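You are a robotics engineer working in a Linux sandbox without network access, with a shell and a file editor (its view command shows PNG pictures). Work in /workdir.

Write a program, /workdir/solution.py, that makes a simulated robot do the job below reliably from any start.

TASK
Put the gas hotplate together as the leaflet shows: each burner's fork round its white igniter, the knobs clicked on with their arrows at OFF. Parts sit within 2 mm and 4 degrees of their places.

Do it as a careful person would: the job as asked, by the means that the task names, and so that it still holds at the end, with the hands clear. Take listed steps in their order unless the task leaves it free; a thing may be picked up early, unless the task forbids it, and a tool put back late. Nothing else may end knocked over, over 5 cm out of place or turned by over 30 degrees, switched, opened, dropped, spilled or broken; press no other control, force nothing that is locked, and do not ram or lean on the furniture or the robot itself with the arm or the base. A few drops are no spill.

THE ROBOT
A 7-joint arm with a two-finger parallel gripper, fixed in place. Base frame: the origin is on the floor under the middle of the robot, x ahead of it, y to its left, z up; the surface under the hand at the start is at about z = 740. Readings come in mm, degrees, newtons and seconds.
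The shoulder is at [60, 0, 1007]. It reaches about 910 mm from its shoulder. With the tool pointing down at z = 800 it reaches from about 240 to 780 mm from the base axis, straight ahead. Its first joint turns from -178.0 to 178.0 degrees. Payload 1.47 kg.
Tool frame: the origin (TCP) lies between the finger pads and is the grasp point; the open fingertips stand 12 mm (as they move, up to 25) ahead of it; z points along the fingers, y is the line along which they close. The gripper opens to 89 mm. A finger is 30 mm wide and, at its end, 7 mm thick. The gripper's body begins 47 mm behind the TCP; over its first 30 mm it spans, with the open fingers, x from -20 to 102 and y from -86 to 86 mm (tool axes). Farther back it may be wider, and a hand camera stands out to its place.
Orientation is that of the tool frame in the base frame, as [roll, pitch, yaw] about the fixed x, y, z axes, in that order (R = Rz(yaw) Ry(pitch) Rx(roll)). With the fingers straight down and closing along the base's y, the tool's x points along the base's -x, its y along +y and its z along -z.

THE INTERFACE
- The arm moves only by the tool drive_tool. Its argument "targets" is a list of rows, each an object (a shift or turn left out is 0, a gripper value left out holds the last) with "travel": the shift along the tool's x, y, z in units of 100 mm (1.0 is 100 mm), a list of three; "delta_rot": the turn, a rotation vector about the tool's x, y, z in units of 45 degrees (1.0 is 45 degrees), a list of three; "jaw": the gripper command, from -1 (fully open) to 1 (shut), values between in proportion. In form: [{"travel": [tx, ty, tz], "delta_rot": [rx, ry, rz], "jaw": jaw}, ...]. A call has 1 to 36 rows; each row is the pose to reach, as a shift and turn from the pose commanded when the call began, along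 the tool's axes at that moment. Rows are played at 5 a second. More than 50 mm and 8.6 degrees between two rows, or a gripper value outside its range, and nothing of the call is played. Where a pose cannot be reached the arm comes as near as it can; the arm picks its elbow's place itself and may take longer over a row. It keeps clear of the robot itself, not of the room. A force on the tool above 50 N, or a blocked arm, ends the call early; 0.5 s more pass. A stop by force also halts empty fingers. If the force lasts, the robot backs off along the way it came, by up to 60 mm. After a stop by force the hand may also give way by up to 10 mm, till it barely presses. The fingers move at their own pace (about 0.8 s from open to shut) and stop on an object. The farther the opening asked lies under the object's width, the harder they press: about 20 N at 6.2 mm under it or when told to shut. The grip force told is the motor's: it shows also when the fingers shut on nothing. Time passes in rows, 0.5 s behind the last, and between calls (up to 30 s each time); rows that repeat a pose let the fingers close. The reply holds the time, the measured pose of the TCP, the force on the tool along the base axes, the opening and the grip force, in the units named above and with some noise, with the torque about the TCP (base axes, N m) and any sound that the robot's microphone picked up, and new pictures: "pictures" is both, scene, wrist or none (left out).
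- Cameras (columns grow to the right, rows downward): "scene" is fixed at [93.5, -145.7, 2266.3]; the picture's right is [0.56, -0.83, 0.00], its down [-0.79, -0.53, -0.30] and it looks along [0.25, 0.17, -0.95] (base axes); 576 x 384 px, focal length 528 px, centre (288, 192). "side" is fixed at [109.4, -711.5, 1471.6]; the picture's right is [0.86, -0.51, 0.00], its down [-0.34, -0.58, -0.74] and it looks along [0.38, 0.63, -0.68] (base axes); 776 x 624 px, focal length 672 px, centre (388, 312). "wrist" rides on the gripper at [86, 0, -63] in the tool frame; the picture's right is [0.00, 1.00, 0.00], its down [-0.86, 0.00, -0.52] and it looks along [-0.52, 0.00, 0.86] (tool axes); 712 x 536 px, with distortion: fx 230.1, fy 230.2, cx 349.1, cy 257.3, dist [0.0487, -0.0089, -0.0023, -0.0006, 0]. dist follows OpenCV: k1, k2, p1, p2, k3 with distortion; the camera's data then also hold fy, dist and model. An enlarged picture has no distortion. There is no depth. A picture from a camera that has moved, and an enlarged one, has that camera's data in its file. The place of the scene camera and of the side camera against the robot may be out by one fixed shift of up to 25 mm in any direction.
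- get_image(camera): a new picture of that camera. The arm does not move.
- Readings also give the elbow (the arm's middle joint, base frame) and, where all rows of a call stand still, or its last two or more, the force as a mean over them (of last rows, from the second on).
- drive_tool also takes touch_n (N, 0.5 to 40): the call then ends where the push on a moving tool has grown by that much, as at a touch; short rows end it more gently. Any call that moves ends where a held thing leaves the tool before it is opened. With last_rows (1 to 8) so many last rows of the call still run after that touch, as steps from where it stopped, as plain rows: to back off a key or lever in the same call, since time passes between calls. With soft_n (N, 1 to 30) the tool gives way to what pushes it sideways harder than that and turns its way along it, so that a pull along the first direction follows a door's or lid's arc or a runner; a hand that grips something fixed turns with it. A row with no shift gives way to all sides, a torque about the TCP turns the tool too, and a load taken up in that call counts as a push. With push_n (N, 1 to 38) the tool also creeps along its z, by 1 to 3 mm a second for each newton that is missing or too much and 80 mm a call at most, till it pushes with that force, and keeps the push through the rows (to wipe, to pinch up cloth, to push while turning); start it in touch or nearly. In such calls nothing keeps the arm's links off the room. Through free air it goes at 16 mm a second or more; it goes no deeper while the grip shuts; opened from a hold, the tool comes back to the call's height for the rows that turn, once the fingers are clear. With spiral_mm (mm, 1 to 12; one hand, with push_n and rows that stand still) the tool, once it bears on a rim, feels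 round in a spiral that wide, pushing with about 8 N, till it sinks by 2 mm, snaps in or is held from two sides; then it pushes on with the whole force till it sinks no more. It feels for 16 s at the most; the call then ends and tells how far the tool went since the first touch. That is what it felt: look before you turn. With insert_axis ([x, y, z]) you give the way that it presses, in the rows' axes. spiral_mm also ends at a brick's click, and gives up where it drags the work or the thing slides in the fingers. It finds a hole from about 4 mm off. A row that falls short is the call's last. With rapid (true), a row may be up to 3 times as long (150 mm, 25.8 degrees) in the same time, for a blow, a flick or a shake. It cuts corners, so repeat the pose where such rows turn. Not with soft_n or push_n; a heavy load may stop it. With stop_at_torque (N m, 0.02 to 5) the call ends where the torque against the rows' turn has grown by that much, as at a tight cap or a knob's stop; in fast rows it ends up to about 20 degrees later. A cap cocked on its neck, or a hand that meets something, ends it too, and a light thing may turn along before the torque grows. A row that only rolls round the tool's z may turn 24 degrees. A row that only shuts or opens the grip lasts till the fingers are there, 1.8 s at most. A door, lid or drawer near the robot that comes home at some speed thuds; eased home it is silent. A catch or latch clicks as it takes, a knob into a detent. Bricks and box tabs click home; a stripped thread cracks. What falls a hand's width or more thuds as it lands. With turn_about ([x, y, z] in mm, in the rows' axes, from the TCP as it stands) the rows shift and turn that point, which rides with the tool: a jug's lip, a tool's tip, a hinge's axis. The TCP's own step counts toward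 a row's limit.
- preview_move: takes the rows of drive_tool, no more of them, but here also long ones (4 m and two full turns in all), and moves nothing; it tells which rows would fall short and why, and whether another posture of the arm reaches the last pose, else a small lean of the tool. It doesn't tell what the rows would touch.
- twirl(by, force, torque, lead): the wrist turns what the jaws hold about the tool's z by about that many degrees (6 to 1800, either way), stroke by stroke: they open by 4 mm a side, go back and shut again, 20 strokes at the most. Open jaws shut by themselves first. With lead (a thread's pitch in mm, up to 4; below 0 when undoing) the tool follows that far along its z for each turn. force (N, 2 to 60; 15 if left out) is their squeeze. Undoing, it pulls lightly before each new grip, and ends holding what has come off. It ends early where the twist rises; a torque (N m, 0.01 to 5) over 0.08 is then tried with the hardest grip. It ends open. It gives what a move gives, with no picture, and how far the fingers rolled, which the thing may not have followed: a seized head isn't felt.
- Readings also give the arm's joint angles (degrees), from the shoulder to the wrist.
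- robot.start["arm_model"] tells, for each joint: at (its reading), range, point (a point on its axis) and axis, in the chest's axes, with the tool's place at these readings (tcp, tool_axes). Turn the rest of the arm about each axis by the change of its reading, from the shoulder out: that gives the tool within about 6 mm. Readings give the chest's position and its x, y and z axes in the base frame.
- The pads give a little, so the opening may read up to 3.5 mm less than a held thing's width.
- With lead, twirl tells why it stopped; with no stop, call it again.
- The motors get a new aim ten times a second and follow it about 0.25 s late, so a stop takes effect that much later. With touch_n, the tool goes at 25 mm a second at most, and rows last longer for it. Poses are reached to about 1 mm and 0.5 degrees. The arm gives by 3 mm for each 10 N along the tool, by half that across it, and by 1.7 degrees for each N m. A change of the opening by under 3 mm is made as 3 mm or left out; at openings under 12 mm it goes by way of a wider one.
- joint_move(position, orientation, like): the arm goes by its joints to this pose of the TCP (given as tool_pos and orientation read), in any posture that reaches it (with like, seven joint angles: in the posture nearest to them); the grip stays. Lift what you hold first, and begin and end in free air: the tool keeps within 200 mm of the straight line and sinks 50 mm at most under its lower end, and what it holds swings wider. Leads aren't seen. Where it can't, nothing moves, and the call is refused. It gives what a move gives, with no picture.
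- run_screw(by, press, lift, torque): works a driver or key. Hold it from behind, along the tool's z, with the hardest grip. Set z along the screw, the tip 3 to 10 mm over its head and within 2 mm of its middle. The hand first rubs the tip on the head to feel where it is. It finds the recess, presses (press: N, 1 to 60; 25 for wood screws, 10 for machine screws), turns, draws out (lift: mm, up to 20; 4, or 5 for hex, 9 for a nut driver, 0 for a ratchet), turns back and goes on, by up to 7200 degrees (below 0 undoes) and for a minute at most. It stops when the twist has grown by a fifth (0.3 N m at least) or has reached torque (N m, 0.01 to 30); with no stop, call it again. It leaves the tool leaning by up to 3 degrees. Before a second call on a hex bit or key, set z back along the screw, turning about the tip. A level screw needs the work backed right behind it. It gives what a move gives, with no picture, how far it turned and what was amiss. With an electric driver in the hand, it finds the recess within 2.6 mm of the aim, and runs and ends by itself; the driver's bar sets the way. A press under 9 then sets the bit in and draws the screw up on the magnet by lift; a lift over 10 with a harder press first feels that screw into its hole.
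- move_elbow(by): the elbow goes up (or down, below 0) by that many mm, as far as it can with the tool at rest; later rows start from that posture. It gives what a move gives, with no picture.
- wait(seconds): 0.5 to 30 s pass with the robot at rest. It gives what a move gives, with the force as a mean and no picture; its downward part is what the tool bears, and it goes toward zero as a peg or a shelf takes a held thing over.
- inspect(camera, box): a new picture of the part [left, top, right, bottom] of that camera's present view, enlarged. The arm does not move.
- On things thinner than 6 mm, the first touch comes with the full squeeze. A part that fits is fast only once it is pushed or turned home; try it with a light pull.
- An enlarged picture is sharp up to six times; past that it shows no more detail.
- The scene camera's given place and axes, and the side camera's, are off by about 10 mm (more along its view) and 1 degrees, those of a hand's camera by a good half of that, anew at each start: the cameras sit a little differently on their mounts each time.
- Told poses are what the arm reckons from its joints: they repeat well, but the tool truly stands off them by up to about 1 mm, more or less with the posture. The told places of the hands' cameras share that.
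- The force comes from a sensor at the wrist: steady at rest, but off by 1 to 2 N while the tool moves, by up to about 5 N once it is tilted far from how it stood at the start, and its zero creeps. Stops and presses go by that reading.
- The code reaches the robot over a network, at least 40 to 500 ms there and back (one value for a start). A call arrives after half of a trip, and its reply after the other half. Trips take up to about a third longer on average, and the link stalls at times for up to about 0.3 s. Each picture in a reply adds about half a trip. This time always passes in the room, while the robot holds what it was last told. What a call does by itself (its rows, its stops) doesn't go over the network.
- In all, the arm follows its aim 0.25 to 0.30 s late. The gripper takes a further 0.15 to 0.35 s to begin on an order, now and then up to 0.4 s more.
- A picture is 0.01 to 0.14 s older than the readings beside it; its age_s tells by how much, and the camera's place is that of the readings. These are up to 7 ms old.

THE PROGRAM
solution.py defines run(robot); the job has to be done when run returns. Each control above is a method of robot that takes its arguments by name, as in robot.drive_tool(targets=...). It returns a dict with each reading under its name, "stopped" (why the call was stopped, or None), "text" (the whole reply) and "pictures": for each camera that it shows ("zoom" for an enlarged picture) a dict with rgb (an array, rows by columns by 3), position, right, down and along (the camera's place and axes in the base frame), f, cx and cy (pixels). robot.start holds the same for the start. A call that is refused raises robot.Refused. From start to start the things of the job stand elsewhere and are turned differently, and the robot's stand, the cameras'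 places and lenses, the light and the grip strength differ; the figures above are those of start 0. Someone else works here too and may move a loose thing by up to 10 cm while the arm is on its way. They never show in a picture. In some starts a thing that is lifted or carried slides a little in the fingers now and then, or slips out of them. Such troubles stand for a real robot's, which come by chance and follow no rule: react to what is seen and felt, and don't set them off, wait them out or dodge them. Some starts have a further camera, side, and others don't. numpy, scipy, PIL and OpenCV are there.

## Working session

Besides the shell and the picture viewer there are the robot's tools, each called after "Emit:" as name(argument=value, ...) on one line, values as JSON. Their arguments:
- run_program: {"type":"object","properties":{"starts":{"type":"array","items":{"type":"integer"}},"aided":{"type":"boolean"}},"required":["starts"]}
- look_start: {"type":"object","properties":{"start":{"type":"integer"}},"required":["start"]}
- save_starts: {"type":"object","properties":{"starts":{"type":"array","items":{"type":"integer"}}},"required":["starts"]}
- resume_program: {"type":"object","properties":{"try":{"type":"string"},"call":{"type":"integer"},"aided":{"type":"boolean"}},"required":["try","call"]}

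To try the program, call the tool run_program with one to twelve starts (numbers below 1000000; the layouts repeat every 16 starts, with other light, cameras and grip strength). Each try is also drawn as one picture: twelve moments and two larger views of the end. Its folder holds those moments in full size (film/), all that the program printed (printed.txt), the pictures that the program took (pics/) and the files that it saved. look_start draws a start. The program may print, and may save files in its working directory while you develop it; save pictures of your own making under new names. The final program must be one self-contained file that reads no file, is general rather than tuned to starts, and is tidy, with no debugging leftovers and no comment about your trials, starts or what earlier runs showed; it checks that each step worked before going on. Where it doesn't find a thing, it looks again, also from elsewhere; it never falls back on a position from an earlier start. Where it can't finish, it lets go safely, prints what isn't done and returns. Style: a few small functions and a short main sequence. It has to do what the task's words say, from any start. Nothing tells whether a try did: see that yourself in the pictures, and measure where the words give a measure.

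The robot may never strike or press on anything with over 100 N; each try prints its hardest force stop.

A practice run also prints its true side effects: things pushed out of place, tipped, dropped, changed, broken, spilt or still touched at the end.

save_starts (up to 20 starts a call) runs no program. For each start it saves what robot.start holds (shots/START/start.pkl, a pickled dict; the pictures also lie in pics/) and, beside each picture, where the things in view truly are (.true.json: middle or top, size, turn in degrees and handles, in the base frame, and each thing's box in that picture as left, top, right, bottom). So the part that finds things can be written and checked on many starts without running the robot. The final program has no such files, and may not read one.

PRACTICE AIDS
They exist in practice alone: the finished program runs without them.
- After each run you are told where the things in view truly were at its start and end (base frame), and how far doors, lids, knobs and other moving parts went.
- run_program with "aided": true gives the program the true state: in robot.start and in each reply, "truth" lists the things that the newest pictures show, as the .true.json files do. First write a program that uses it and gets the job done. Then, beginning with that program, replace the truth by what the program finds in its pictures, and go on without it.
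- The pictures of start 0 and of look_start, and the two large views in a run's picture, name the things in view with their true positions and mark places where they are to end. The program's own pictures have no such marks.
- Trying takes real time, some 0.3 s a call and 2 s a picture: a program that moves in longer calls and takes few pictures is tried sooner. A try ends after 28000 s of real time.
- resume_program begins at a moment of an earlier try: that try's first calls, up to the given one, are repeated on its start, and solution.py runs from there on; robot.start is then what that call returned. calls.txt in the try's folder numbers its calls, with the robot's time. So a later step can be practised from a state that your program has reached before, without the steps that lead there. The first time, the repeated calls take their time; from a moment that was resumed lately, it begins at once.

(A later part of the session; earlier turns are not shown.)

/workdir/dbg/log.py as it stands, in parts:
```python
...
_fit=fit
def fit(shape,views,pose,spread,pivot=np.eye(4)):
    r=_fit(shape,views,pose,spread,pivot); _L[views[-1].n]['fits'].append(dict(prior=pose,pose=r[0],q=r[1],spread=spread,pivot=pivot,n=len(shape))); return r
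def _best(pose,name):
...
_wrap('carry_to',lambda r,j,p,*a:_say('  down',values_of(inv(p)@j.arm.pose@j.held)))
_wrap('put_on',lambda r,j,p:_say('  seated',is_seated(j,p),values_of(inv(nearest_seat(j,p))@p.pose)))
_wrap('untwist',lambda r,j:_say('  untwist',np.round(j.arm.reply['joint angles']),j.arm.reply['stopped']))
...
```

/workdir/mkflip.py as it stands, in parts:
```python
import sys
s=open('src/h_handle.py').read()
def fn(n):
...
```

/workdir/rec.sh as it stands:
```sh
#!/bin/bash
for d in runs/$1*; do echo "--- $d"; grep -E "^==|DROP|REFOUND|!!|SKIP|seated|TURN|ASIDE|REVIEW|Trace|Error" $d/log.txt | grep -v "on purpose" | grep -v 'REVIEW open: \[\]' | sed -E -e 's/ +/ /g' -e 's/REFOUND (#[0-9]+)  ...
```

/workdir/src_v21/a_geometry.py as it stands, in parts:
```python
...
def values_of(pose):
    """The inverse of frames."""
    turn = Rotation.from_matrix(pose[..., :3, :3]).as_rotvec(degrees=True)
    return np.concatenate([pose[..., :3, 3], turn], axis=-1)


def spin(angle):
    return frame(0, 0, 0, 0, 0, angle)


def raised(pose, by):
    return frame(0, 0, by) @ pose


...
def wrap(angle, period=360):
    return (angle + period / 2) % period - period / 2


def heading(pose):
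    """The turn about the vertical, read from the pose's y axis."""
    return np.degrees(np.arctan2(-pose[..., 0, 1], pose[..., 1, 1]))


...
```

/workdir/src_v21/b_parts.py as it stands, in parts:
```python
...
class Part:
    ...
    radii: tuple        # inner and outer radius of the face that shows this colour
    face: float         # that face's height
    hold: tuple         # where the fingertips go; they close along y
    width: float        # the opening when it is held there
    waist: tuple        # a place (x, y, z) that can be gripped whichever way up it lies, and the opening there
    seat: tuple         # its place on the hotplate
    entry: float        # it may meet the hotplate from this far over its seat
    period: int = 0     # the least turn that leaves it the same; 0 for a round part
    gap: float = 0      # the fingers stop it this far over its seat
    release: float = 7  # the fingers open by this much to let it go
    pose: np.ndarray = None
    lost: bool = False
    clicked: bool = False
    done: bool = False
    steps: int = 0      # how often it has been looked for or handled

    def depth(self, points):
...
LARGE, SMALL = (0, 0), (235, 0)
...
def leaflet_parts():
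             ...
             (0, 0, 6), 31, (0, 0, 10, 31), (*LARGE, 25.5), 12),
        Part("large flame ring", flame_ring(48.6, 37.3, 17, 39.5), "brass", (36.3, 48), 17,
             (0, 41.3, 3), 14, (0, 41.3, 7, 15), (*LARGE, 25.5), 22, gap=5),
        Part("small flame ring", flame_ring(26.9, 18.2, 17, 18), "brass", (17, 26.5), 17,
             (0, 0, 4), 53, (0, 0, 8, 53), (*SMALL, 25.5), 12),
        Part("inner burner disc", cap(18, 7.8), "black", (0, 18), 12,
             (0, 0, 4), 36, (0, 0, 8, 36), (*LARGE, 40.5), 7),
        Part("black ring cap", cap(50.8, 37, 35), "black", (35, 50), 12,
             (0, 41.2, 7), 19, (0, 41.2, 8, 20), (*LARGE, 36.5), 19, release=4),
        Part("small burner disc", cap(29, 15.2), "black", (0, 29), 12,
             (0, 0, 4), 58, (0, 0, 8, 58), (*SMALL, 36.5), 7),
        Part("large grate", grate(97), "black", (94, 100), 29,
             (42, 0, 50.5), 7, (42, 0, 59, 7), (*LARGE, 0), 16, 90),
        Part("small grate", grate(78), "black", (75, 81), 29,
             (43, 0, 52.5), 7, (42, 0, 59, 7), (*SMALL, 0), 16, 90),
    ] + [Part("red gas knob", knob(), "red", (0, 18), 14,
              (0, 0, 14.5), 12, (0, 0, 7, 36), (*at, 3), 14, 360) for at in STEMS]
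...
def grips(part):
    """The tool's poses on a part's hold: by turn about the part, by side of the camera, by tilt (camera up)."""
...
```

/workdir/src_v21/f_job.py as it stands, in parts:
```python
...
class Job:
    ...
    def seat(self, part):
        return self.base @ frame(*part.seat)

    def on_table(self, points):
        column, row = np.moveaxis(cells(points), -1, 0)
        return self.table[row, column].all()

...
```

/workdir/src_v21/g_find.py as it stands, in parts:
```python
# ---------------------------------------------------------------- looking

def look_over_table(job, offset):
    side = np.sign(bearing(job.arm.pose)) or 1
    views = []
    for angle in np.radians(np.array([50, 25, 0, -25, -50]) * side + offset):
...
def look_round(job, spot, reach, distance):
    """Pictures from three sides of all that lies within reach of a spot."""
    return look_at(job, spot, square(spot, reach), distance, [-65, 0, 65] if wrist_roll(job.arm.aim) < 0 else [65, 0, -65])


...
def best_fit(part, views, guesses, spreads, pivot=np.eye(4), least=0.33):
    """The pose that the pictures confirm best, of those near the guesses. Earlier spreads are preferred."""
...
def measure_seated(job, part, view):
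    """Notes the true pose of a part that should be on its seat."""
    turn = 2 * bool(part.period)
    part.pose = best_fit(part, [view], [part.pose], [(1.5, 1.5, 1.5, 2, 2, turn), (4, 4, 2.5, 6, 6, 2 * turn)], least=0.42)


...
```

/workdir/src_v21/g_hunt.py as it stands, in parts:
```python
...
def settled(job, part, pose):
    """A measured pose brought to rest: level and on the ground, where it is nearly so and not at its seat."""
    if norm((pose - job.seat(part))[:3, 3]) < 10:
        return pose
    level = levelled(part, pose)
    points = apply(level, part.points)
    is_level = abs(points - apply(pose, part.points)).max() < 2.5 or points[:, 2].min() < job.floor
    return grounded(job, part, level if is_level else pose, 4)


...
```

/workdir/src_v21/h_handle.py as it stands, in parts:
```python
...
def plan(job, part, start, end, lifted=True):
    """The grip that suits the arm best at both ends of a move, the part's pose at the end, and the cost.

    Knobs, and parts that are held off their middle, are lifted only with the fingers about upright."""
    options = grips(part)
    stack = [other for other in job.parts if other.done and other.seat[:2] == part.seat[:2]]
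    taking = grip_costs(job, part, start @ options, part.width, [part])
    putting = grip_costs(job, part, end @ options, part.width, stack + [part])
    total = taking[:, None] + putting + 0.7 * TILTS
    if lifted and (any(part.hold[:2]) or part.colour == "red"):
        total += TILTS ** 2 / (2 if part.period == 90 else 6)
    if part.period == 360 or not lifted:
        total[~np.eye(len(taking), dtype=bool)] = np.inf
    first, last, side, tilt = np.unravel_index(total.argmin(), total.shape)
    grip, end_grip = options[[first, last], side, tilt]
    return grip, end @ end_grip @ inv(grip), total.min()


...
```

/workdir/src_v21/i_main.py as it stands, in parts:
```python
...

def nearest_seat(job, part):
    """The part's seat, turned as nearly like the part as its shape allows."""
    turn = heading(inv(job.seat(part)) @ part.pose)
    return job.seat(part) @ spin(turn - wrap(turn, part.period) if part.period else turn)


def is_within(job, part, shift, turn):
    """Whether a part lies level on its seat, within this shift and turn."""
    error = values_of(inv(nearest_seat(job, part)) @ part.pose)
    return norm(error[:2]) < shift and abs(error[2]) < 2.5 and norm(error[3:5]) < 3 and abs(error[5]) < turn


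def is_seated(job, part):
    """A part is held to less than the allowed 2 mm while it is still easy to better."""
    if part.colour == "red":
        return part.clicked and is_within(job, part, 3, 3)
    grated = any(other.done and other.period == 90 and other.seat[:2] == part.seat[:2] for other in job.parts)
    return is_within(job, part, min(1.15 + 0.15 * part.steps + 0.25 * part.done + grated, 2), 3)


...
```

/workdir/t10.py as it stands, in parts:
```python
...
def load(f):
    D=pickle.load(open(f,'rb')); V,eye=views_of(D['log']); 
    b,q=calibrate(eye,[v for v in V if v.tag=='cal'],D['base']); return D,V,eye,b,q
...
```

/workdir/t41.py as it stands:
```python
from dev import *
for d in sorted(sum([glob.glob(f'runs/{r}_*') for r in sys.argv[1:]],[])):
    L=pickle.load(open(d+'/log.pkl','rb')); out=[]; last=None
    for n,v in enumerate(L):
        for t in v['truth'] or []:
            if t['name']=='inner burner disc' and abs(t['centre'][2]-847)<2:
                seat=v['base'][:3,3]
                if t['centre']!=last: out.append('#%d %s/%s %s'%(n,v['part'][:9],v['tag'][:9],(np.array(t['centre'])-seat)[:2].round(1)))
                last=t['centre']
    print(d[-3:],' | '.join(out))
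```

```bash
cd /workdir; for d in runs/021_* runs/022_*; do echo -n "${d: -3} "; awk '/^== black ring cap/{f=1} /^== small burner disc/{f=0} f' $d/log.txt | grep -E "plan|let_go 3|carry_to.*touch|down" | sed -E 's/ +/ /g; s/\{[^}]*\}//; s/ e \[[^]]*\]//; s/ F \[.*//; s/roll.*//' | tr -d '\n' | cut -c1-220; echo; done; python t41.py 021 | cut -c1-150
```

```text
200  plan tilt 0  . carry_to 13  None NO [432.5, 168.6, 867.8] down [ 0.4 0.9 -0.6 -0. -0.1 -0. ] . let_go 3 25.5 ok [432.4, 168.7, 868.0] . put_down 8 None ok [501.5, -396.7, 791.6] . put_down 7  None NO [501.3, -397.0, 775

201  plan tilt 0  . carry_to 13  None NO [451.3, 216.1, 867.9] down [ 0.2 0.3 -0.1 0. 0. -0.1] . let_go 3 25.8 ok [451.2, 216.6, 868.2]

202  plan tilt 0  . carry_to 13  None NO [452.8, 217.5, 868.3] down [ 0.9 0.4 -0.6 0.1 0.1 -0.2] . let_go 3 25.9 ok [452.8, 217.9, 868.6]

203  plan tilt 0  . carry_to 13  None NO [459.0, 120.1, 868.2] down [ 0.5 0.4 -0.7 0.1 -0. -0.2] . let_go 3 25.7 ok [459.2, 120.6, 868.4]

204  plan tilt 0  . carry_to 13  None NO [425.8, 202.8, 869.0] down [-0. 0.3 -0.5 -0. 0.1 -0.2] . let_go 3 25.4 ok [425.7, 203.2, 869.2]

205  plan tilt 0  . carry_to 13  None NO [507.4, 106.0, 870.3] down [ 0. -0.4 -0.6 0.1 0.1 -0.2] . let_go 3 25.8 ok [507.6, 105.8, 871.0]

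206  plan tilt 0  . carry_to 13  None NO [475.1, 138.8, 871.6] down [-0.5 -0.7 -0.6 -0. -0.1 0.1] . let_go 3 25.7 ok [474.9, 139.7, 871.8]

207  plan tilt 0  . carry_to 13  None NO [440.1, 227.6, 868.1] down [-0.3 -0. -0.6 0. -0.1 0.1] . let_go 3 25.8 ok [440.1, 228.0, 868.6]

208  plan tilt 0  . carry_to 13  None NO [388.3, 54.1, 868.4] down [ 0.1 0.2 -0.5 -0. 0. 0.2] . let_go 3 25.7 ok [388.2, 54.5, 868.6]

209  plan tilt 0  . carry_to 13  None NO [432.7, 199.7, 868.5] down [ 0.3 0.6 -0.2 -0.2 -0.1 0.2] . let_go 3 25.8 ok [433.3, 199.8, 869.3]

210  plan tilt 0  . carry_to 13  None NO [421.9, 256.0, 868.5] down [ 0.6 0.5 -0.3 -0.2 0.1 0.1] . let_go 3 25.5 ok [422.0, 255.5, 868.9]

211  plan tilt 0  . carry_to 13  None NO [444.6, 227.0, 869.0] down [ 0.1 0.4 -0.7 -0.1 -0. -0.1] . let_go 3 25.9 ok [444.6, 227.4, 869.9]

212  plan tilt 0  . carry_to 13  None NO [481.2, 154.5, 869.0] down [ 0.1 -0.4 -0.3 -0.1 0. 0.1] . let_go 3 22.9 ok [481.1, 154.6, 868.9]

213  plan tilt 0  . carry_to 13  None NO [461.8, 148.1, 869.8] down [-0.8 -0.6 -0.4 -0. -0.1 0.3] . let_go 3 22.9 ok [462.0, 148.6, 870.3]

214  plan tilt 0  . carry_to 13  None NO [456.9, 92.4, 868.4] down [-0.5 -0.4 -0.7 -0.1 -0.2 0. ] . let_go 3 22.8 ok [457.2, 92.6, 868.9]

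215  plan tilt 0  . carry_to 13  None NO [453.0, 217.8, 870.2] down [-0.2 0.3 -0.5 0. 0.1 0.2] . let_go 3 22.9 ok [453.0, 217.8, 870.2]

216  plan tilt 0  . carry_to 13  None NO [431.0, 167.8, 867.9] down [ 0.2 0. -0.5 -0.1 0.2 -0.2] . let_go 3 22.4 ok [430.6, 167.4, 867.9]

217  plan tilt 0  . carry_to 13  None NO [453.5, 215.8, 868.6] down [-0.1 -0.2 -0.8 0. 0.1 -0.2] . let_go 3 22.9 ok [453.5, 215.4, 868.9]

218  plan tilt 0  . carry_to 13  None NO [450.9, 215.4, 868.9] down [-0.2 0.4 -0.3 -0. -0.1 0.3] . let_go 3 22.9 ok [450.9, 215.4, 868.9]

219  plan tilt 0  . carry_to 13  None NO [458.8, 119.9, 869.4] down [-0.1 0.6 -0.6 -0. 0.1 0. ] . let_go 3 22.8 ok [458.9, 119.8, 869.4]

220  plan tilt 0  . let_go 3 14 ok [672.5, 22.1, 772.2] plan tilt 0  . carry_to 13  None NO [425.9, 203.1, 868.7] down [ 0.2 -0.3 -0.7 0.1 -0.2 -0. ] . let_go 3 22.8 ok [426.1, 202.5, 869.3]

221  plan tilt 0  . carry_to 13  None NO [506.6, 104.7, 868.5] down [-0.4 0.4 -0.8 0.1 0.1 0.1] . let_go 3 22.9 ok [506.9, 104.5, 868.7]

222  plan tilt 0  . carry_to 13  None NO [437.5, 215.0, 869.1] down [-0.1 0.4 -0.3 -0.1 0.1 0. ] . let_go 3 22.4 ok [437.7, 214.9, 869.4]

223  plan tilt 0  . carry_to 13  None NO [439.7, 227.6, 867.5] down [ 0.1 0.5 -0.7 0.1 0. -0.3] . let_go 3 22.8 ok [439.8, 227.8, 867.7]

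200 #38 inner bur/put_on [0.7 0.3] | #41 black rin/put_on [ 0.7 -1.7] | #135 large fla/measure [-0.3  0.3] | #136 large fla/check_hot [0.7 0.3] | #217
201 #38 inner bur/put_on [2.2 0.5] | #41 black rin/put_on [ 2.2 -0.5]
202 #40 inner bur/put_on [1.3 0.5] | #43 black rin/put_on [ 1.3 -1.5]
203 #90 inner bur/put_on [0.3 0.8] | #93 black rin/put_on [ 0.3 -1.2]
204 #38 inner bur/put_on [0.2 0.7] | #41 black rin/put_on [ 1.2 -1.3] | #63 red gas k/put_on [ 1.2 -0.3]
205 #38 inner bur/put_on [0.9 0.3] | #40 inner bur/put_on [-0.1 -0.7] | #43 black rin/put_on [-0.1  1.3]
206 #61 inner bur/put_on [-0.4  0.5]
207 #113 inner bur/put_on [0.5 0.4] | #116 black rin/put_on [ 0.5 -0.6]
208 #61 inner bur/put_on [ 0.4 -0.1] | #64 black rin/put_on [ 0.4 -2.1] | #74 inner bur/put_on [ 0.4 -1.1]
209 #38 inner bur/put_on [0.7 1.2] | #41 black rin/put_on [ 0.7 -1.8] | #51 inner bur/put_on [-0.3  1.2]
210 #106 inner bur/put_on [0.6 0.7] | #109 black rin/put_on [ 1.6 -1.3] | #119 inner bur/put_on [-0.4  0.7]
211 #62 inner bur/put_on [ 1.2 -0.3] | #65 black rin/put_on [ 1.2 -1.3]
```

```bash
cd /workdir; n=$(grep -n "REFOUND #103" runs/022_start222/log.txt | cut -d: -f1); sed -n "$((n+1)),\$p" runs/022_start222/log.txt | grep -vE "\. (travel|look_over)" | sed -E 's/ +/ /g; s/ J \[[^]]*\]//; s/ G [0-9.]+//; s/ t [0-9.]+$//; s/the commanded.*//' | cut -c1-170 | head -95
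```

```text
 fit review large drip ring #104 q0.65 s2 d[-0.1 0.1 0.7 -1.4 -1.1 -0. ] ERR [0.3 0.5 1.3] tilt 0/0 [459.3 180.4 801.3]
 fit review inner flame crown #105 q0.67 s2 d[-0. 0.1 -0.1 0.4 0.2 -0. ] ERR [ 0.2 -0.4 0.1] tilt 1/0 [459.3 179.6 825.6]
 fit review large flame ring #106 q0.61 s6 d[-0.2 -0.1 -3. -0.6 -1.1 -0. ] ERR [ 0.1 -0.9 -2.6] tilt 1/0 [459.2 179. 822.9]
 fit review small drip ring #107 q0.67 s6 d[ 0. 0.4 1.2 1.9 -1. 0. ] ERR [1. 0.2 1.2] tilt 0/0 [463. -54.8 801.2]
 fit review small flame ring #108 q0.76 s2 d[-0.4 -0.1 -0.1 0.2 1.2 -0. ] ERR [ 0.4 -1.1 -0.3] tilt 0/0 [462.4 -56.1 825.2]
 REVIEW open: ['large flame ring', 'inner burner disc']
== large flame ring
 plan tilt 0 roll 31 -> 2 cost 63 {'lifted': True}
 fit measure #109 q0.57 s3 d[-0.2 -0.5 -0. 0. 0. -0. ] ERR [-0.1 -1.5 -2.6] tilt 1/0 [459.1 178.5 822.9]
 . pick_up 2 None ok [490.5, 152.7, 875.9] e [ 0.1 -0.1 -0.1] F [-0.3, -0.2, 0.3] w 24.0
 . pick_up 8 {'touch_n': 5} None ok [491.0, 152.6, 852.2] e [0.3 0. 0.2] F [-0.1, -0.1, 0.3] w 24.0
 . pick_up 3 0 ok [490.1, 154.0, 852.3] e [-0.7 1.4 0.3] F [-1.5, 2.6, 0.9] w 15.1
 fit measure_load #110 q0.59 s4 d[ 1. -1.3 1. 0.7 7.9 0.1] ERR [ 1.7 -0.6 1.7] tilt 8/8 [460.7 180.9 864.3]
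 . carry_to 2 None ok [476.3, 141.8, 880.7] e [ 0.6 -0.1 0.7] F [-0.3, -0.2, -3.7] w 12.8
 . carry_to 15 {'touch_n': 4} None NO [476.0, 141.7, 873.4] e [ 0.3 -0.2 21.4] F [-0.5, 0.0, -2.2] w 12.8 @ 6 TOUCH
 . carry_to 2 {'push_n': 6, 'spiral_mm': 3} None ok [478.1, 139.7, 873.2] e [ 2.1 -2. -0.2] F [-0.3, -0.1, 0.3] w 12.8 {'the tool went since the first touch': [1.7, -1.8,
 fit measure_load #111 q0.68 s4 d[-0.1 -0.4 1. 0.2 0.2 -0. ] ERR [ 0.7 -0.8 0.7] tilt 0/0 [460.7 178.3 862.2]
 . carry_to 2 None ok [477.3, 140.8, 879.8] e [ 1.2 -0.8 -1.1] F [0.1, -0.3, -3.4] w 12.8
 . carry_to 14 {'touch_n': 4} None NO [477.1, 140.3, 872.5] e [ 1. -1.3 19.6] F [-0.1, -0.9, -3.5] w 12.8 @ 6 TOUCH
 . carry_to 2 {'push_n': 6, 'spiral_mm': 3} None NO [477.0, 140.2, 863.7] e [-0.1 -0.1 -8.8] F [0.6, -0.6, -1.4] w 12.8 @ 2: it sank and bears again, or is held from two 
 down [ 0.9 -1.1 7.2 0.3 0.5 0.4]
 . let_go 3 19.8 ok [477.9, 140.1, 864.4] e [ 0.9 -0.1 0.7] F [1.1, -1.6, 2.6] w 19.2
 . let_go 7 None ok [477.2, 140.6, 923.4] e [ 0.2 0.4 -0.3] F [-0.4, -0.3, 0.2] w 19.6
 fit put_on #112 q0.65 s6 d[ 2. -0.8 3.4 -1.3 -9.9 -0. ] ERR [ 0.3 -0.4 1. ] tilt 10/10 [460.6 177.9 829.6]
 seated False [ 2. -0.8 3.4 -1.3 -9.9 0.1]
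 plan tilt 0 roll 31 -> 2 cost 15 {'lifted': True}
 fit measure #113 q0.64 s3 d[-0.3 0.1 0.1 0. -0. 0. ] ERR [ 0. -0.2 1. ] tilt 10/10 [460.3 178.2 829.6]
 . pick_up 2 None ok [484.8, 157.0, 888.2] e [ 0.5 -0.1 -0.1] F [0.0, 0.0, 0.5] w 24.5
 . pick_up 8 {'touch_n': 5} None NO [487.4, 155.2, 874.4] e [-0.1 0.7 9.8] F [0.1, -1.2, 2.1] w 24.5 @ 7 TOUCH
!! pick_up the fingers met something on their way to the large flame ring
 . let_go 3 31.5 ok [486.6, 155.7, 874.0] e [-0.8 0.5 -0.4] F [0.1, -0.8, 2.0] w 31.3
 . let_go 8 None ok [478.8, 162.0, 933.2] e [-0.6 0.3 -0.3] F [-0.3, 0.0, 0.2] w 31.3
 untwist [ 29. -11. -7. 113. -1. 79. 1.] None
 hotplate [459. 179.4 800.8 0. 0. -89.1] [('0.77', array([-0., 0., 0.])), ('0.77', array([-0., 0., 0.]))]
 cand #129 [459.5 176.8 829.3] r 0.65 ERR [-0.1 -0.1 0.7] tilt 11/11
 REFOUND #129 [459.5 176.8 829.3] ERR [-0.1 -0.1 0.7] tilt 11/11
 fit review large drip ring #130 q0.52 s2 d[-0.9 -0. -1.9 0.6 -0.6 -0. ] ERR [-0.6 0.8 -0.7] tilt 1/0 [458.5 180.8 799.3]
 fit review inner flame crown #131 q0.54 s6 d[-13.9 -3. 1.3 7.2 -11.7 0. ] ERR [-1.7 0.8 0.2] tilt 13/5 [471.9 173.1 827. ]
 fit review small drip ring #132 q0.69 s2 d[-0.4 0. 0. 0.1 -0. 0. ] ERR [ 0.6 -0. 1.3] tilt 0/0 [462.7 -55. 801.3]
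 fit review small flame ring #133 q0.75 s2 d[-0. 0.3 -0. 0. 0. -0. ] ERR [ 0.4 -0.8 -0.3] tilt 0/0 [462.3 -55.8 825.2]
 REVIEW open: ['inner flame crown', 'large flame ring', 'inner burner disc']
 fit measure #134 q0.68 s3 d[-0. -0.3 0.5 0. 0. -0. ] ERR [ 0.1 -0.2 1.2] tilt 11/11 [459.7 176.8 829.9]
 . pick_up 2 None ok [443.9, 217.8, 879.6] e [ 0.6 -0.2 0. ] F [-0.3, -0.2, 0.6] w 24.0
 . pick_up 9 {'touch_n': 5} None ok [443.5, 217.0, 856.1] e [-0.1 0.3 0.5] F [-0.4, -0.3, 0.5] w 24.0
 . pick_up 3 0 ok [443.4, 217.1, 856.1] e [-0.2 0.3 0.4] F [-0.9, 0.4, 0.2] w 12.8
 ASIDE [671. 209.8 770.6] tool 1 roll 29 part lean 1 drop -0
 elbow [274.2, 73.2, 1201.0] [274.2, 73.2, 1201.0] [ 19. 39. -0. 78. 1. 63. -29.] None [-0.1 -0.3 -0.2]
 . put_down 8 None ok [670.8, 209.2, 786.2] e [-0.2 -0.6 -0.2] F [-0.4, -0.1, -3.4] w 12.8
 . put_down 6 {'touch_n': 4} None NO [670.8, 209.7, 775.2] e [-0.2 0.1 6.9] F [-0.2, -0.3, -3.1] w 12.8 @ 6 TOUCH
 . let_go 3 19.8 ok [670.8, 209.8, 776.2] e [0. 0.1 1. ] F [-0.2, -0.3, 0.2] w 19.2
 . let_go 7 None ok [671.0, 209.6, 836.2] e [ 0.4 -0.2 1. ] F [-0.2, -0.2, 0.2] w 19.6
== inner flame crown
 plan tilt 0 roll -31 -> 17 cost 2 {'lifted': True}
 fit measure #135 q0.59 s12 d[-5. -3. -0. 0. 0. 0.] ERR [ 0.9 -1. -0.2] tilt 13/0 [477.6 172.3 825.6]
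 . pick_up 2 None ok [484.9, 170.7, 880.7] e [ 0.3 -0.5 0.8] F [-0.1, -0.2, 0.5] w 41.7
 . pick_up 9 {'touch_n': 5} None ok [485.2, 170.4, 855.6] e [ 0.6 -0.8 -0.3] F [-0.2, -0.2, 0.6] w 41.7
 . pick_up 3 0 ok [485.1, 170.4, 856.6] e [ 0.3 -0.6 0.8] F [-0.6, -0.4, 0.6] w 31.6
 fit measure_load #136 q0.84 s4 d[-1.6 0.7 0.3 -0.2 13.5 0. ] ERR [ 0.1 -0.7 0.4] tilt 13/13 [460.9 179.9 854.2]
 . carry_to 2 None ok [464.4, 183.4, 872.6] e [0.8 0.2 1. ] F [-0.1, -0.3, -0.5] w 31.6
 . carry_to 10 {'touch_n': 4} None NO [464.1, 183.0, 869.0] e [ 0.5 -0.2 15.4] F [-0.3, -0.1, 0.7] w 31.6 @ 4 TOUCH
 . carry_to 2 {'push_n': 6, 'spiral_mm': 3} None ok [463.3, 184.4, 865.5] e [-0.8 1.4 -3.5] F [-1.0, 1.2, 4.3] w 31.6 {'the tool went since the first touch': [-0.9, 1.1, 
 fit measure_load #137 q0.83 s4 d[ 0. 0.1 -0.2 0. 1.4 -0. ] ERR [0.5 0. 0.8] tilt 1/1 [458.7 179.2 849.3]
 . carry_to 2 None ok [463.9, 183.4, 867.2] e [ 0.1 -0.1 -4.2] F [-0.3, -0.2, -0.4] w 31.6
 . carry_to 9 {'touch_n': 4} None NO [463.4, 183.5, 865.9] e [-0.4 -0. 12.5] F [-0.6, 0.2, 0.7] w 31.6 @ 3 TOUCH
 . carry_to 2 {'push_n': 6, 'spiral_mm': 3} None ok [458.9, 181.0, 860.7] e [-4.5 -2.5 -5.2] F [-0.4, -0.8, 6.0] w 30.4 {'the tool went since the first touch': [-5.2, -2.
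 fit measure_load #138 q0.85 s4 d[-0. -0. -0.7 0.5 1.2 -0. ] ERR [ 0.4 -0.5 0.5] tilt 1/1 [454.4 177.6 848. ]
 . carry_to 2 None ok [460.2, 182.8, 865.8] e [-3.7 -1. -4.8] F [0.0, -0.1, -0.3] w 30.4
 . carry_to 9 {'touch_n': 4} None NO [461.2, 183.0, 860.7] e [-2.7 -0.8 8.1] F [0.0, -0.2, 0.7] w 30.4 @ 6 TOUCH
 . carry_to 2 {'push_n': 6, 'spiral_mm': 3} None ok [464.1, 183.2, 860.8] e [2.9 0.2 0.1] F [-0.9, 1.8, 6.4] w 30.4 {'the tool went since the first touch': [3.0, 0.0, 0.0
!! carry_to the inner flame crown does not go on to its seat
 ASIDE [330.3 475.4 771.1] tool 16 roll 64 part lean 0 drop -0
 elbow [168.9, 146.0, 1243.1] [168.9, 146.0, 1242.0] [ 47. 28. 22. 97. -26. 68. -45.] None [-0.1 -1.4 -1.9]
 . put_down 8 None ok [330.1, 473.0, 784.0] e [-0.1 -1.9 -2.4] F [-0.2, -0.2, -0.3] w 30.4
 . put_down 6 {'touch_n': 4} None NO [330.4, 474.5, 770.5] e [0.2 0.1 2.7] F [0.1, -0.5, 1.0] w 30.4 @ 6 TOUCH
 . let_go 3 37.4 ok [330.9, 473.7, 770.4] e [ 0.5 -0.8 -0.1] F [0.0, -0.3, 0.6] w 37.2
 . let_go 8 None ok [330.4, 473.9, 830.5] e [-0.1 -0.7 0. ] F [-0.2, -0.4, 0.4] w 37.2
 untwist [ 57. -12. 3. 113. 1. 79. -0.] None
 hotplate [459. 179.4 800.8 0. 0. -89.1] [('0.74', array([0.1, 0.1, 0.1])), ('0.75', array([0.1, 0.1, 0.1]))]
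 cand #154 [334.2 469.1 740. ] r 0.69 ERR [ 0.2 -0.1 0.5] tilt 1/0
 REFOUND #154 [334.2 468.9 740.8] ERR [ 0.2 -0.1 1.3] tilt 0/0
 fit review large drip ring #155 q0.55 s2 d[ 1.8 0.2 0.5 -0. 2.3 0. ] ERR [ 1.2 -0. -0.2] tilt 2/0 [460.1 180.1 799.8]
!! best_fit the large burner body is not where it should be
 fit review small drip ring #157 q0.65 s2 d[ 0.1 -0. -0. 0.1 0.1 0. ] ERR [0.8 0. 1.2] tilt 0/0 [462.8 -55. 801.2]
 fit review small flame ring #158 q0.75 s2 d[ 0.3 -0.1 -0. -0.1 0.1 0. ] ERR [ 0.7 -0.9 -0.3] tilt 0/0 [462.6 -55.9 825.2]
 REVIEW open: ['large burner body', 'inner flame crown', 'large flame ring', 'inner burner disc']
== large burner body
 untwist [-16. -12. 7. 113. 1. 79. -1.] None
 hotplate [459. 179.4 800.8 0. 0. -89.1] [('0.76', array([-0.1, 0.1, 0. ])), ('0.76', array([-0.1, 0.1, 0. ]))]
 cand #174 [493.8 176.5 807.3] r 0.99 ERR [ 0. -0.1 0.9] tilt 0/0 yaw -0.1
 REFOUND #174 [493.9 176.5 807.3] ERR [ 0. -0.1 0.9] tilt 0/0 yaw -0.1
 fit review large drip ring #175 q0.50 s2 d[ 0.7 0.2 0.3 0.4 0.5 -0. ] ERR [ 1.9 -0.3 0.1] tilt 2/0 [460.8 180. 800.1]
 fit review small drip ring #176 q0.69 s2 d[ 0.1 0.1 -0.1 0. -0.3 -0. ] ERR [0.8 0.1 1.1] tilt 1/0 [462.8 -54.8 801.1]
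 fit review small flame ring #177 q0.75 s2 d[-0.2 -0.1 -0.1 -0.1 -0.1 0. ] ERR [ 0.5 -1. -0.5] tilt 0/0 [462.4 -56. 825. ]
 REVIEW open: ['large drip ring', 'large burner body', 'inner flame crown', 'large flame ring', 'inner burner disc']
== large drip ring
```

```bash
cd /workdir; for s in 215 217; do awk '/^== large flame ring/{f=1} /^== small flame ring/{f=0} f' runs/022_start$s/log.txt | grep -vE "\. (travel|look_over)" | sed -E 's/ +/ /g; s/ J \[[^]]*\]//; s/ G [0-9.]+//; s/ t [0-9.]+$//; s/the commanded.*//' | cut -c1-150 | tail -n +6; done; python - <<'E'
import pickle,cv2,numpy as np
L=pickle.load(open('runs/022_start222/log.pkl','rb'))
ims=[cv2.resize(cv2.imdecode(L[n]['jpg'],1)[...,::-1],(500,376)) for n in (106,109,110,112,131,156)]
cv2.imwrite('v/a.png',np.vstack([np.hstack(ims[:3]),np.hstack(ims[3:])]))
E
```

```text
 . pick_up 3 0 ok [708.9, 113.8, 768.9] e [ 0.1 0.5 -0.2] F [-1.1, -0.6, 0.3] w 12.7
 fit measure_load #31 q0.69 s4 d[ 0.6 -0. 0.2 0.7 -0.5 -0. ] ERR [-0.5 1.4 1. ] tilt 1/1 [473.4 181.5 862.5]
 . carry_to 2 None ok [452.0, 217.5, 877.9] e [ 0.1 0.3 -0.5] F [-0.6, -0.2, -3.8] w 12.7
 . carry_to 14 {'touch_n': 4} None NO [452.0, 218.2, 855.7] e [0.1 1. 5.3] F [-0.5, -0.2, -2.0] w 12.7 @ 14 TOUCH
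 down [ 0.3 0.9 1.3 0. -0.1 -0.2]
 . let_go 3 19.7 ok [452.0, 216.8, 855.6] e [ 0. -1.4 -0.1] F [-0.6, -0.2, 0.0] w 19.6
 . let_go 8 None ok [451.6, 217.8, 915.7] e [-0.1 -0.9 0. ] F [-0.7, -0.2, -0.2] w 19.6
 fit put_on #32 q0.58 s2 d[ 1.7 0.6 -0.3 -0.6 -2.5 0. ] ERR [0.4 1.9 0.2] tilt 3/0 [474.8 181.9 825.7]
 seated False [ 1.7 0.6 -0.3 -0.6 -2.5 0. ]
 plan tilt 12 roll 1 -> 1 cost 35 {'lifted': False}
 fit measure #33 q0.61 s3 d[-0.1 -0. -0.2 0. -0. 0. ] ERR [ 0.3 1.8 -0. ] tilt 3/0 [474.7 181.9 825.5]
 . pick_up 2 None ok [452.8, 218.3, 879.6] e [-0.1 0.2 -0.1] F [-0.7, -0.1, 0.3] w 23.7
 . pick_up 8 {'touch_n': 5} None ok [453.5, 217.8, 856.2] e [0.4 0.1 0.5] F [-1.1, -0.1, 0.3] w 23.7
 . pick_up 3 0 ok [452.1, 217.0, 855.5] e [-1.1 -0.8 -0.4] F [-3.4, -1.2, 0.1] w 14.4
 . put_on 2 {'touch_n': 8} None ok [452.8, 217.0, 856.5] e [ 0.6 0.9 -0.3] F [1.0, 1.1, -0.5] w 14.4
 . let_go 3 21.4 ok [452.4, 216.2, 856.8] e [ 0.1 -0.1 0.1] F [-0.9, -0.4, -0.2] w 20.8
 . let_go 7 None ok [451.9, 216.3, 916.7] e [-0.5 0. -0. ] F [-0.8, -0.3, -0.2] w 20.8
 fit put_on #34 q0.67 s2 d[ 0.7 0.7 -0.1 0. 0.1 0. ] ERR [-0.1 1.7 0.4] tilt 0/0 [473.8 181.7 825.9]
 seated True [ 0.7 0.7 -0.1 0. 0.1 0. ]
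 . pick_up 3 0 ok [698.4, 85.2, 769.3] e [ 0.2 -0.1 0.3] F [-0.4, 0.3, -0.1] w 12.8
 fit measure_load #31 q0.66 s4 d[ 0.5 -0.6 -0.1 -0.5 0.2 0. ] ERR [0.5 0.1 0.7] tilt 1/0 [473.6 180.1 862.2]
 . carry_to 2 None ok [487.5, 139.5, 878.4] e [-0.3 -0.8 -0. ] F [-0.2, 0.4, -3.7] w 12.8
 . carry_to 14 {'touch_n': 4} None NO [488.0, 139.8, 855.8] e [ 0.2 -0.5 5.4] F [-0.2, 0.5, -2.3] w 12.8 @ 14 TOUCH
 down [ 0.1 -0.6 1.2 -0.2 -0.1 0.1]
 . let_go 3 19.8 ok [487.7, 140.4, 856.0] e [-0.3 0.6 0.2] F [-0.3, 0.7, 0.1] w 19.6
 . let_go 7 None ok [487.9, 139.8, 916.1] e [-0.2 0.2 0.3] F [-0.5, 0.3, 0.0] w 19.6
 fit put_on #32 q0.61 s2 d[ 1.2 -0.9 -0.2 0.8 1.6 0. ] ERR [ 2.2 -0.8 0. ] tilt 2/0 [474.9 179.3 825.5]
 seated False [ 1.2 -0.9 -0.2 0.8 1.6 0. ]
 plan tilt 12 roll 2 -> 2 cost 34 {'lifted': False}
 fit measure #33 q0.61 s3 d[ 0.1 0.1 0.1 -0. -0. 0. ] ERR [ 2.3 -0.6 0.2] tilt 2/0 [475. 179.4 825.7]
 . pick_up 2 None ok [490.3, 140.8, 880.5] e [-0.3 0.7 0.6] F [-0.5, 0.7, 0.0] w 23.6
 . pick_up 9 {'touch_n': 5} None ok [490.1, 140.1, 855.5] e [-0.3 -0.4 -0.4] F [-0.2, 0.5, 0.1] w 23.6
 . pick_up 3 0 ok [489.0, 141.1, 855.6] e [-1.3 0.7 -0.2] F [-3.0, 1.5, 0.8] w 14.5
 . put_on 4 {'touch_n': 8} None ok [487.5, 141.3, 856.2] e [ 0.9 -0.6 -0.2] F [0.7, -2.1, 0.4] w 14.5
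 . let_go 3 21.5 ok [487.3, 142.4, 856.1] e [ 0.5 0.6 -0.2] F [-0.4, 0.4, 0.5] w 20.7
 . let_go 8 None ok [486.8, 141.6, 916.6] e [-0.1 0.1 0.3] F [-0.4, 0.4, 0.0] w 20.7
 fit put_on #34 q0.71 s2 d[ 0.5 0.3 0.3 -0.7 1.1 -0. ] ERR [ 1.1 -0.5 0.5] tilt 1/0 [474. 180.3 826. ]
 seated True [ 0.5 0.3 0.3 -0.7 1.1 -0. ]
```

View /workdir/v/a.png

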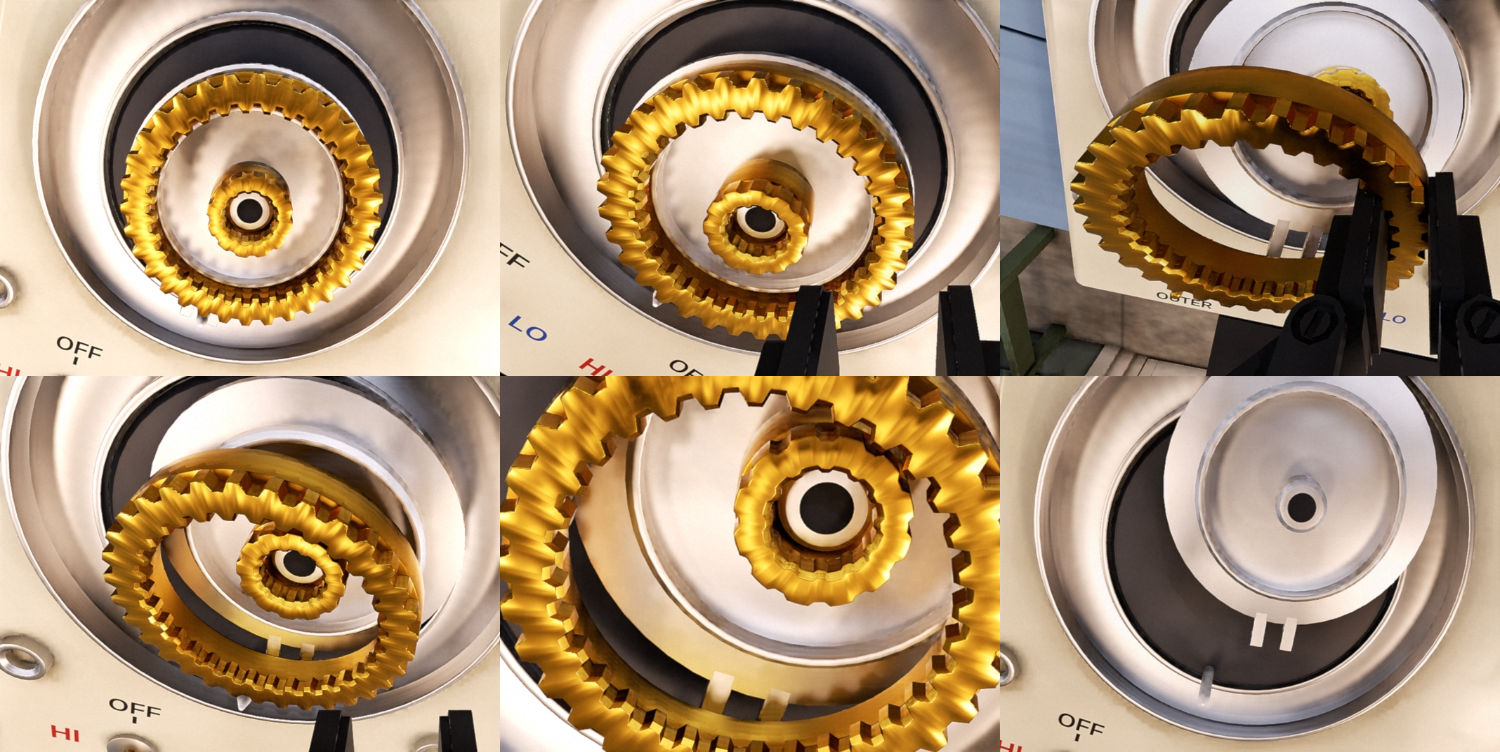

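```bash
cd /workdir; python - <<'E'
def sub(p,a,b):
    s=open(p).read(); assert s.count(a)==1,(p,a,s.count(a)); open(p,'w').write(s.replace(a,b))
sub('src/b_parts.py','(0, 41.2, 7), 19, (0, 41.2, 8, 20), (*LARGE, 36.5), 19, release=4)','(0, 41.2, 8.3), 19, (0, 41.2, 8, 20), (*LARGE, 36.5), 19, release=3.5)')
sub('src/b_parts.py','# the fingers stop it this far over its seat','# on its seat, the fingers can hold it only so much higher')
sub('src/h_handle.py','''    options = grips(part)
    stack =''','''    options = raised(grips(part), part.gap * job.is_at_seat(part, start))
    stack =''')
sub('src/f_job.py','''    def on_table(''','''    def is_at_seat(self, part, pose):
        return norm((pose - self.seat(part))[:3, 3]) < 10

    def on_table(''')
sub('src/g_hunt.py','if norm((pose - job.seat(part))[:3, 3]) < 10:','if job.is_at_seat(part, pose):')
sub('src/g_find.py','''    """Notes the true pose of a part that should be on its seat."""
    turn = 2 * bool(part.period)
    part.pose = best_fit(part, [view], [part.pose], [(1.5, 1.5, 1.5, 2, 2, turn), (4, 4, 2.5, 6, 6, 2 * turn)], least=0.42)
''','''    """Notes the true pose of a part that should be on its seat. In doubt, it is looked at from three sides."""
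    guess, turn = part.pose, 2 * bool(part.period)
    spreads = (1.5, 1.5, 1.5, 2, 2, turn), (4, 4, 2.5, 6, 6, 2 * turn)
    with suppress(Trouble):
        part.pose = best_fit(part, [view], [guess], spreads, least=0.42)
        if job.is_within(part, SURE, 2):
            return
    views = look_round(job, (guess @ part.middle)[:3, 3], part.radii[1] + 10, 130)
    part.pose = best_fit(part, views, [guess], spreads)
''')
sub('src/g_find.py','''# ---------------------------------------------------------------- looking
''','''# ---------------------------------------------------------------- looking

SURE = 1.1      # one picture is proof enough that a part is seated, if it shows it this near its seat

''')
# seat geometry moves into Job
s=open('src/i_main.py').read()
a=s.index('def nearest_seat('); b=s.index('def is_seated(')
s=s[:a]+s[b:]
s=s.replace('is_within(job, part,','job.is_within(part,').replace('nearest_seat(job, part)','job.nearest_seat(part)')
open('src/i_main.py','w').write(s)
sub('src/f_job.py','''    def is_at_seat(''','''    def nearest_seat(self, part):
        """The part's seat, turned as nearly like the part as its shape allows."""
        turn = heading(inv(self.seat(part)) @ part.pose)
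        return self.seat(part) @ spin(turn - wrap(turn, part.period) if part.period else turn)

    def is_within(self, part, shift, turn):
        """Whether a part lies level on its seat, within this shift and turn."""
        error = values_of(inv(self.nearest_seat(part)) @ part.pose)
        return norm(error[:2]) < shift and abs(error[2]) < 2.5 and norm(error[3:5]) < 3 and abs(error[5]) < turn

    def is_at_seat(''')
s=open('dbg/log.py').read().replace('nearest_seat(j,p)','j.nearest_seat(p)')
s=s.replace("r=_fit(shape,views,pose,spread,pivot); _L[views[-1].n]['fits'].append(dict(prior=pose,","r=_fit(shape,views,pose,spread,pivot); _L[views[-1].n]['fits'].append(dict(views=len(views),prior=pose,")
open('dbg/log.py','w').write(s)
open('dbg/sure0.py','w').write('\nSURE=0\n')
E
grep -n "nearest_seat\|is_within" dbg/*.py mkflip.py | head; ./build.sh dbg/log.py dbg/sure0.py; python -c "import solution"
```

```text
dbg/log.py:66:_wrap('put_on',lambda r,j,p:_say('  seated',is_seated(j,p),values_of(inv(j.nearest_seat(p))@p.pose)))
1582 solution.py
```

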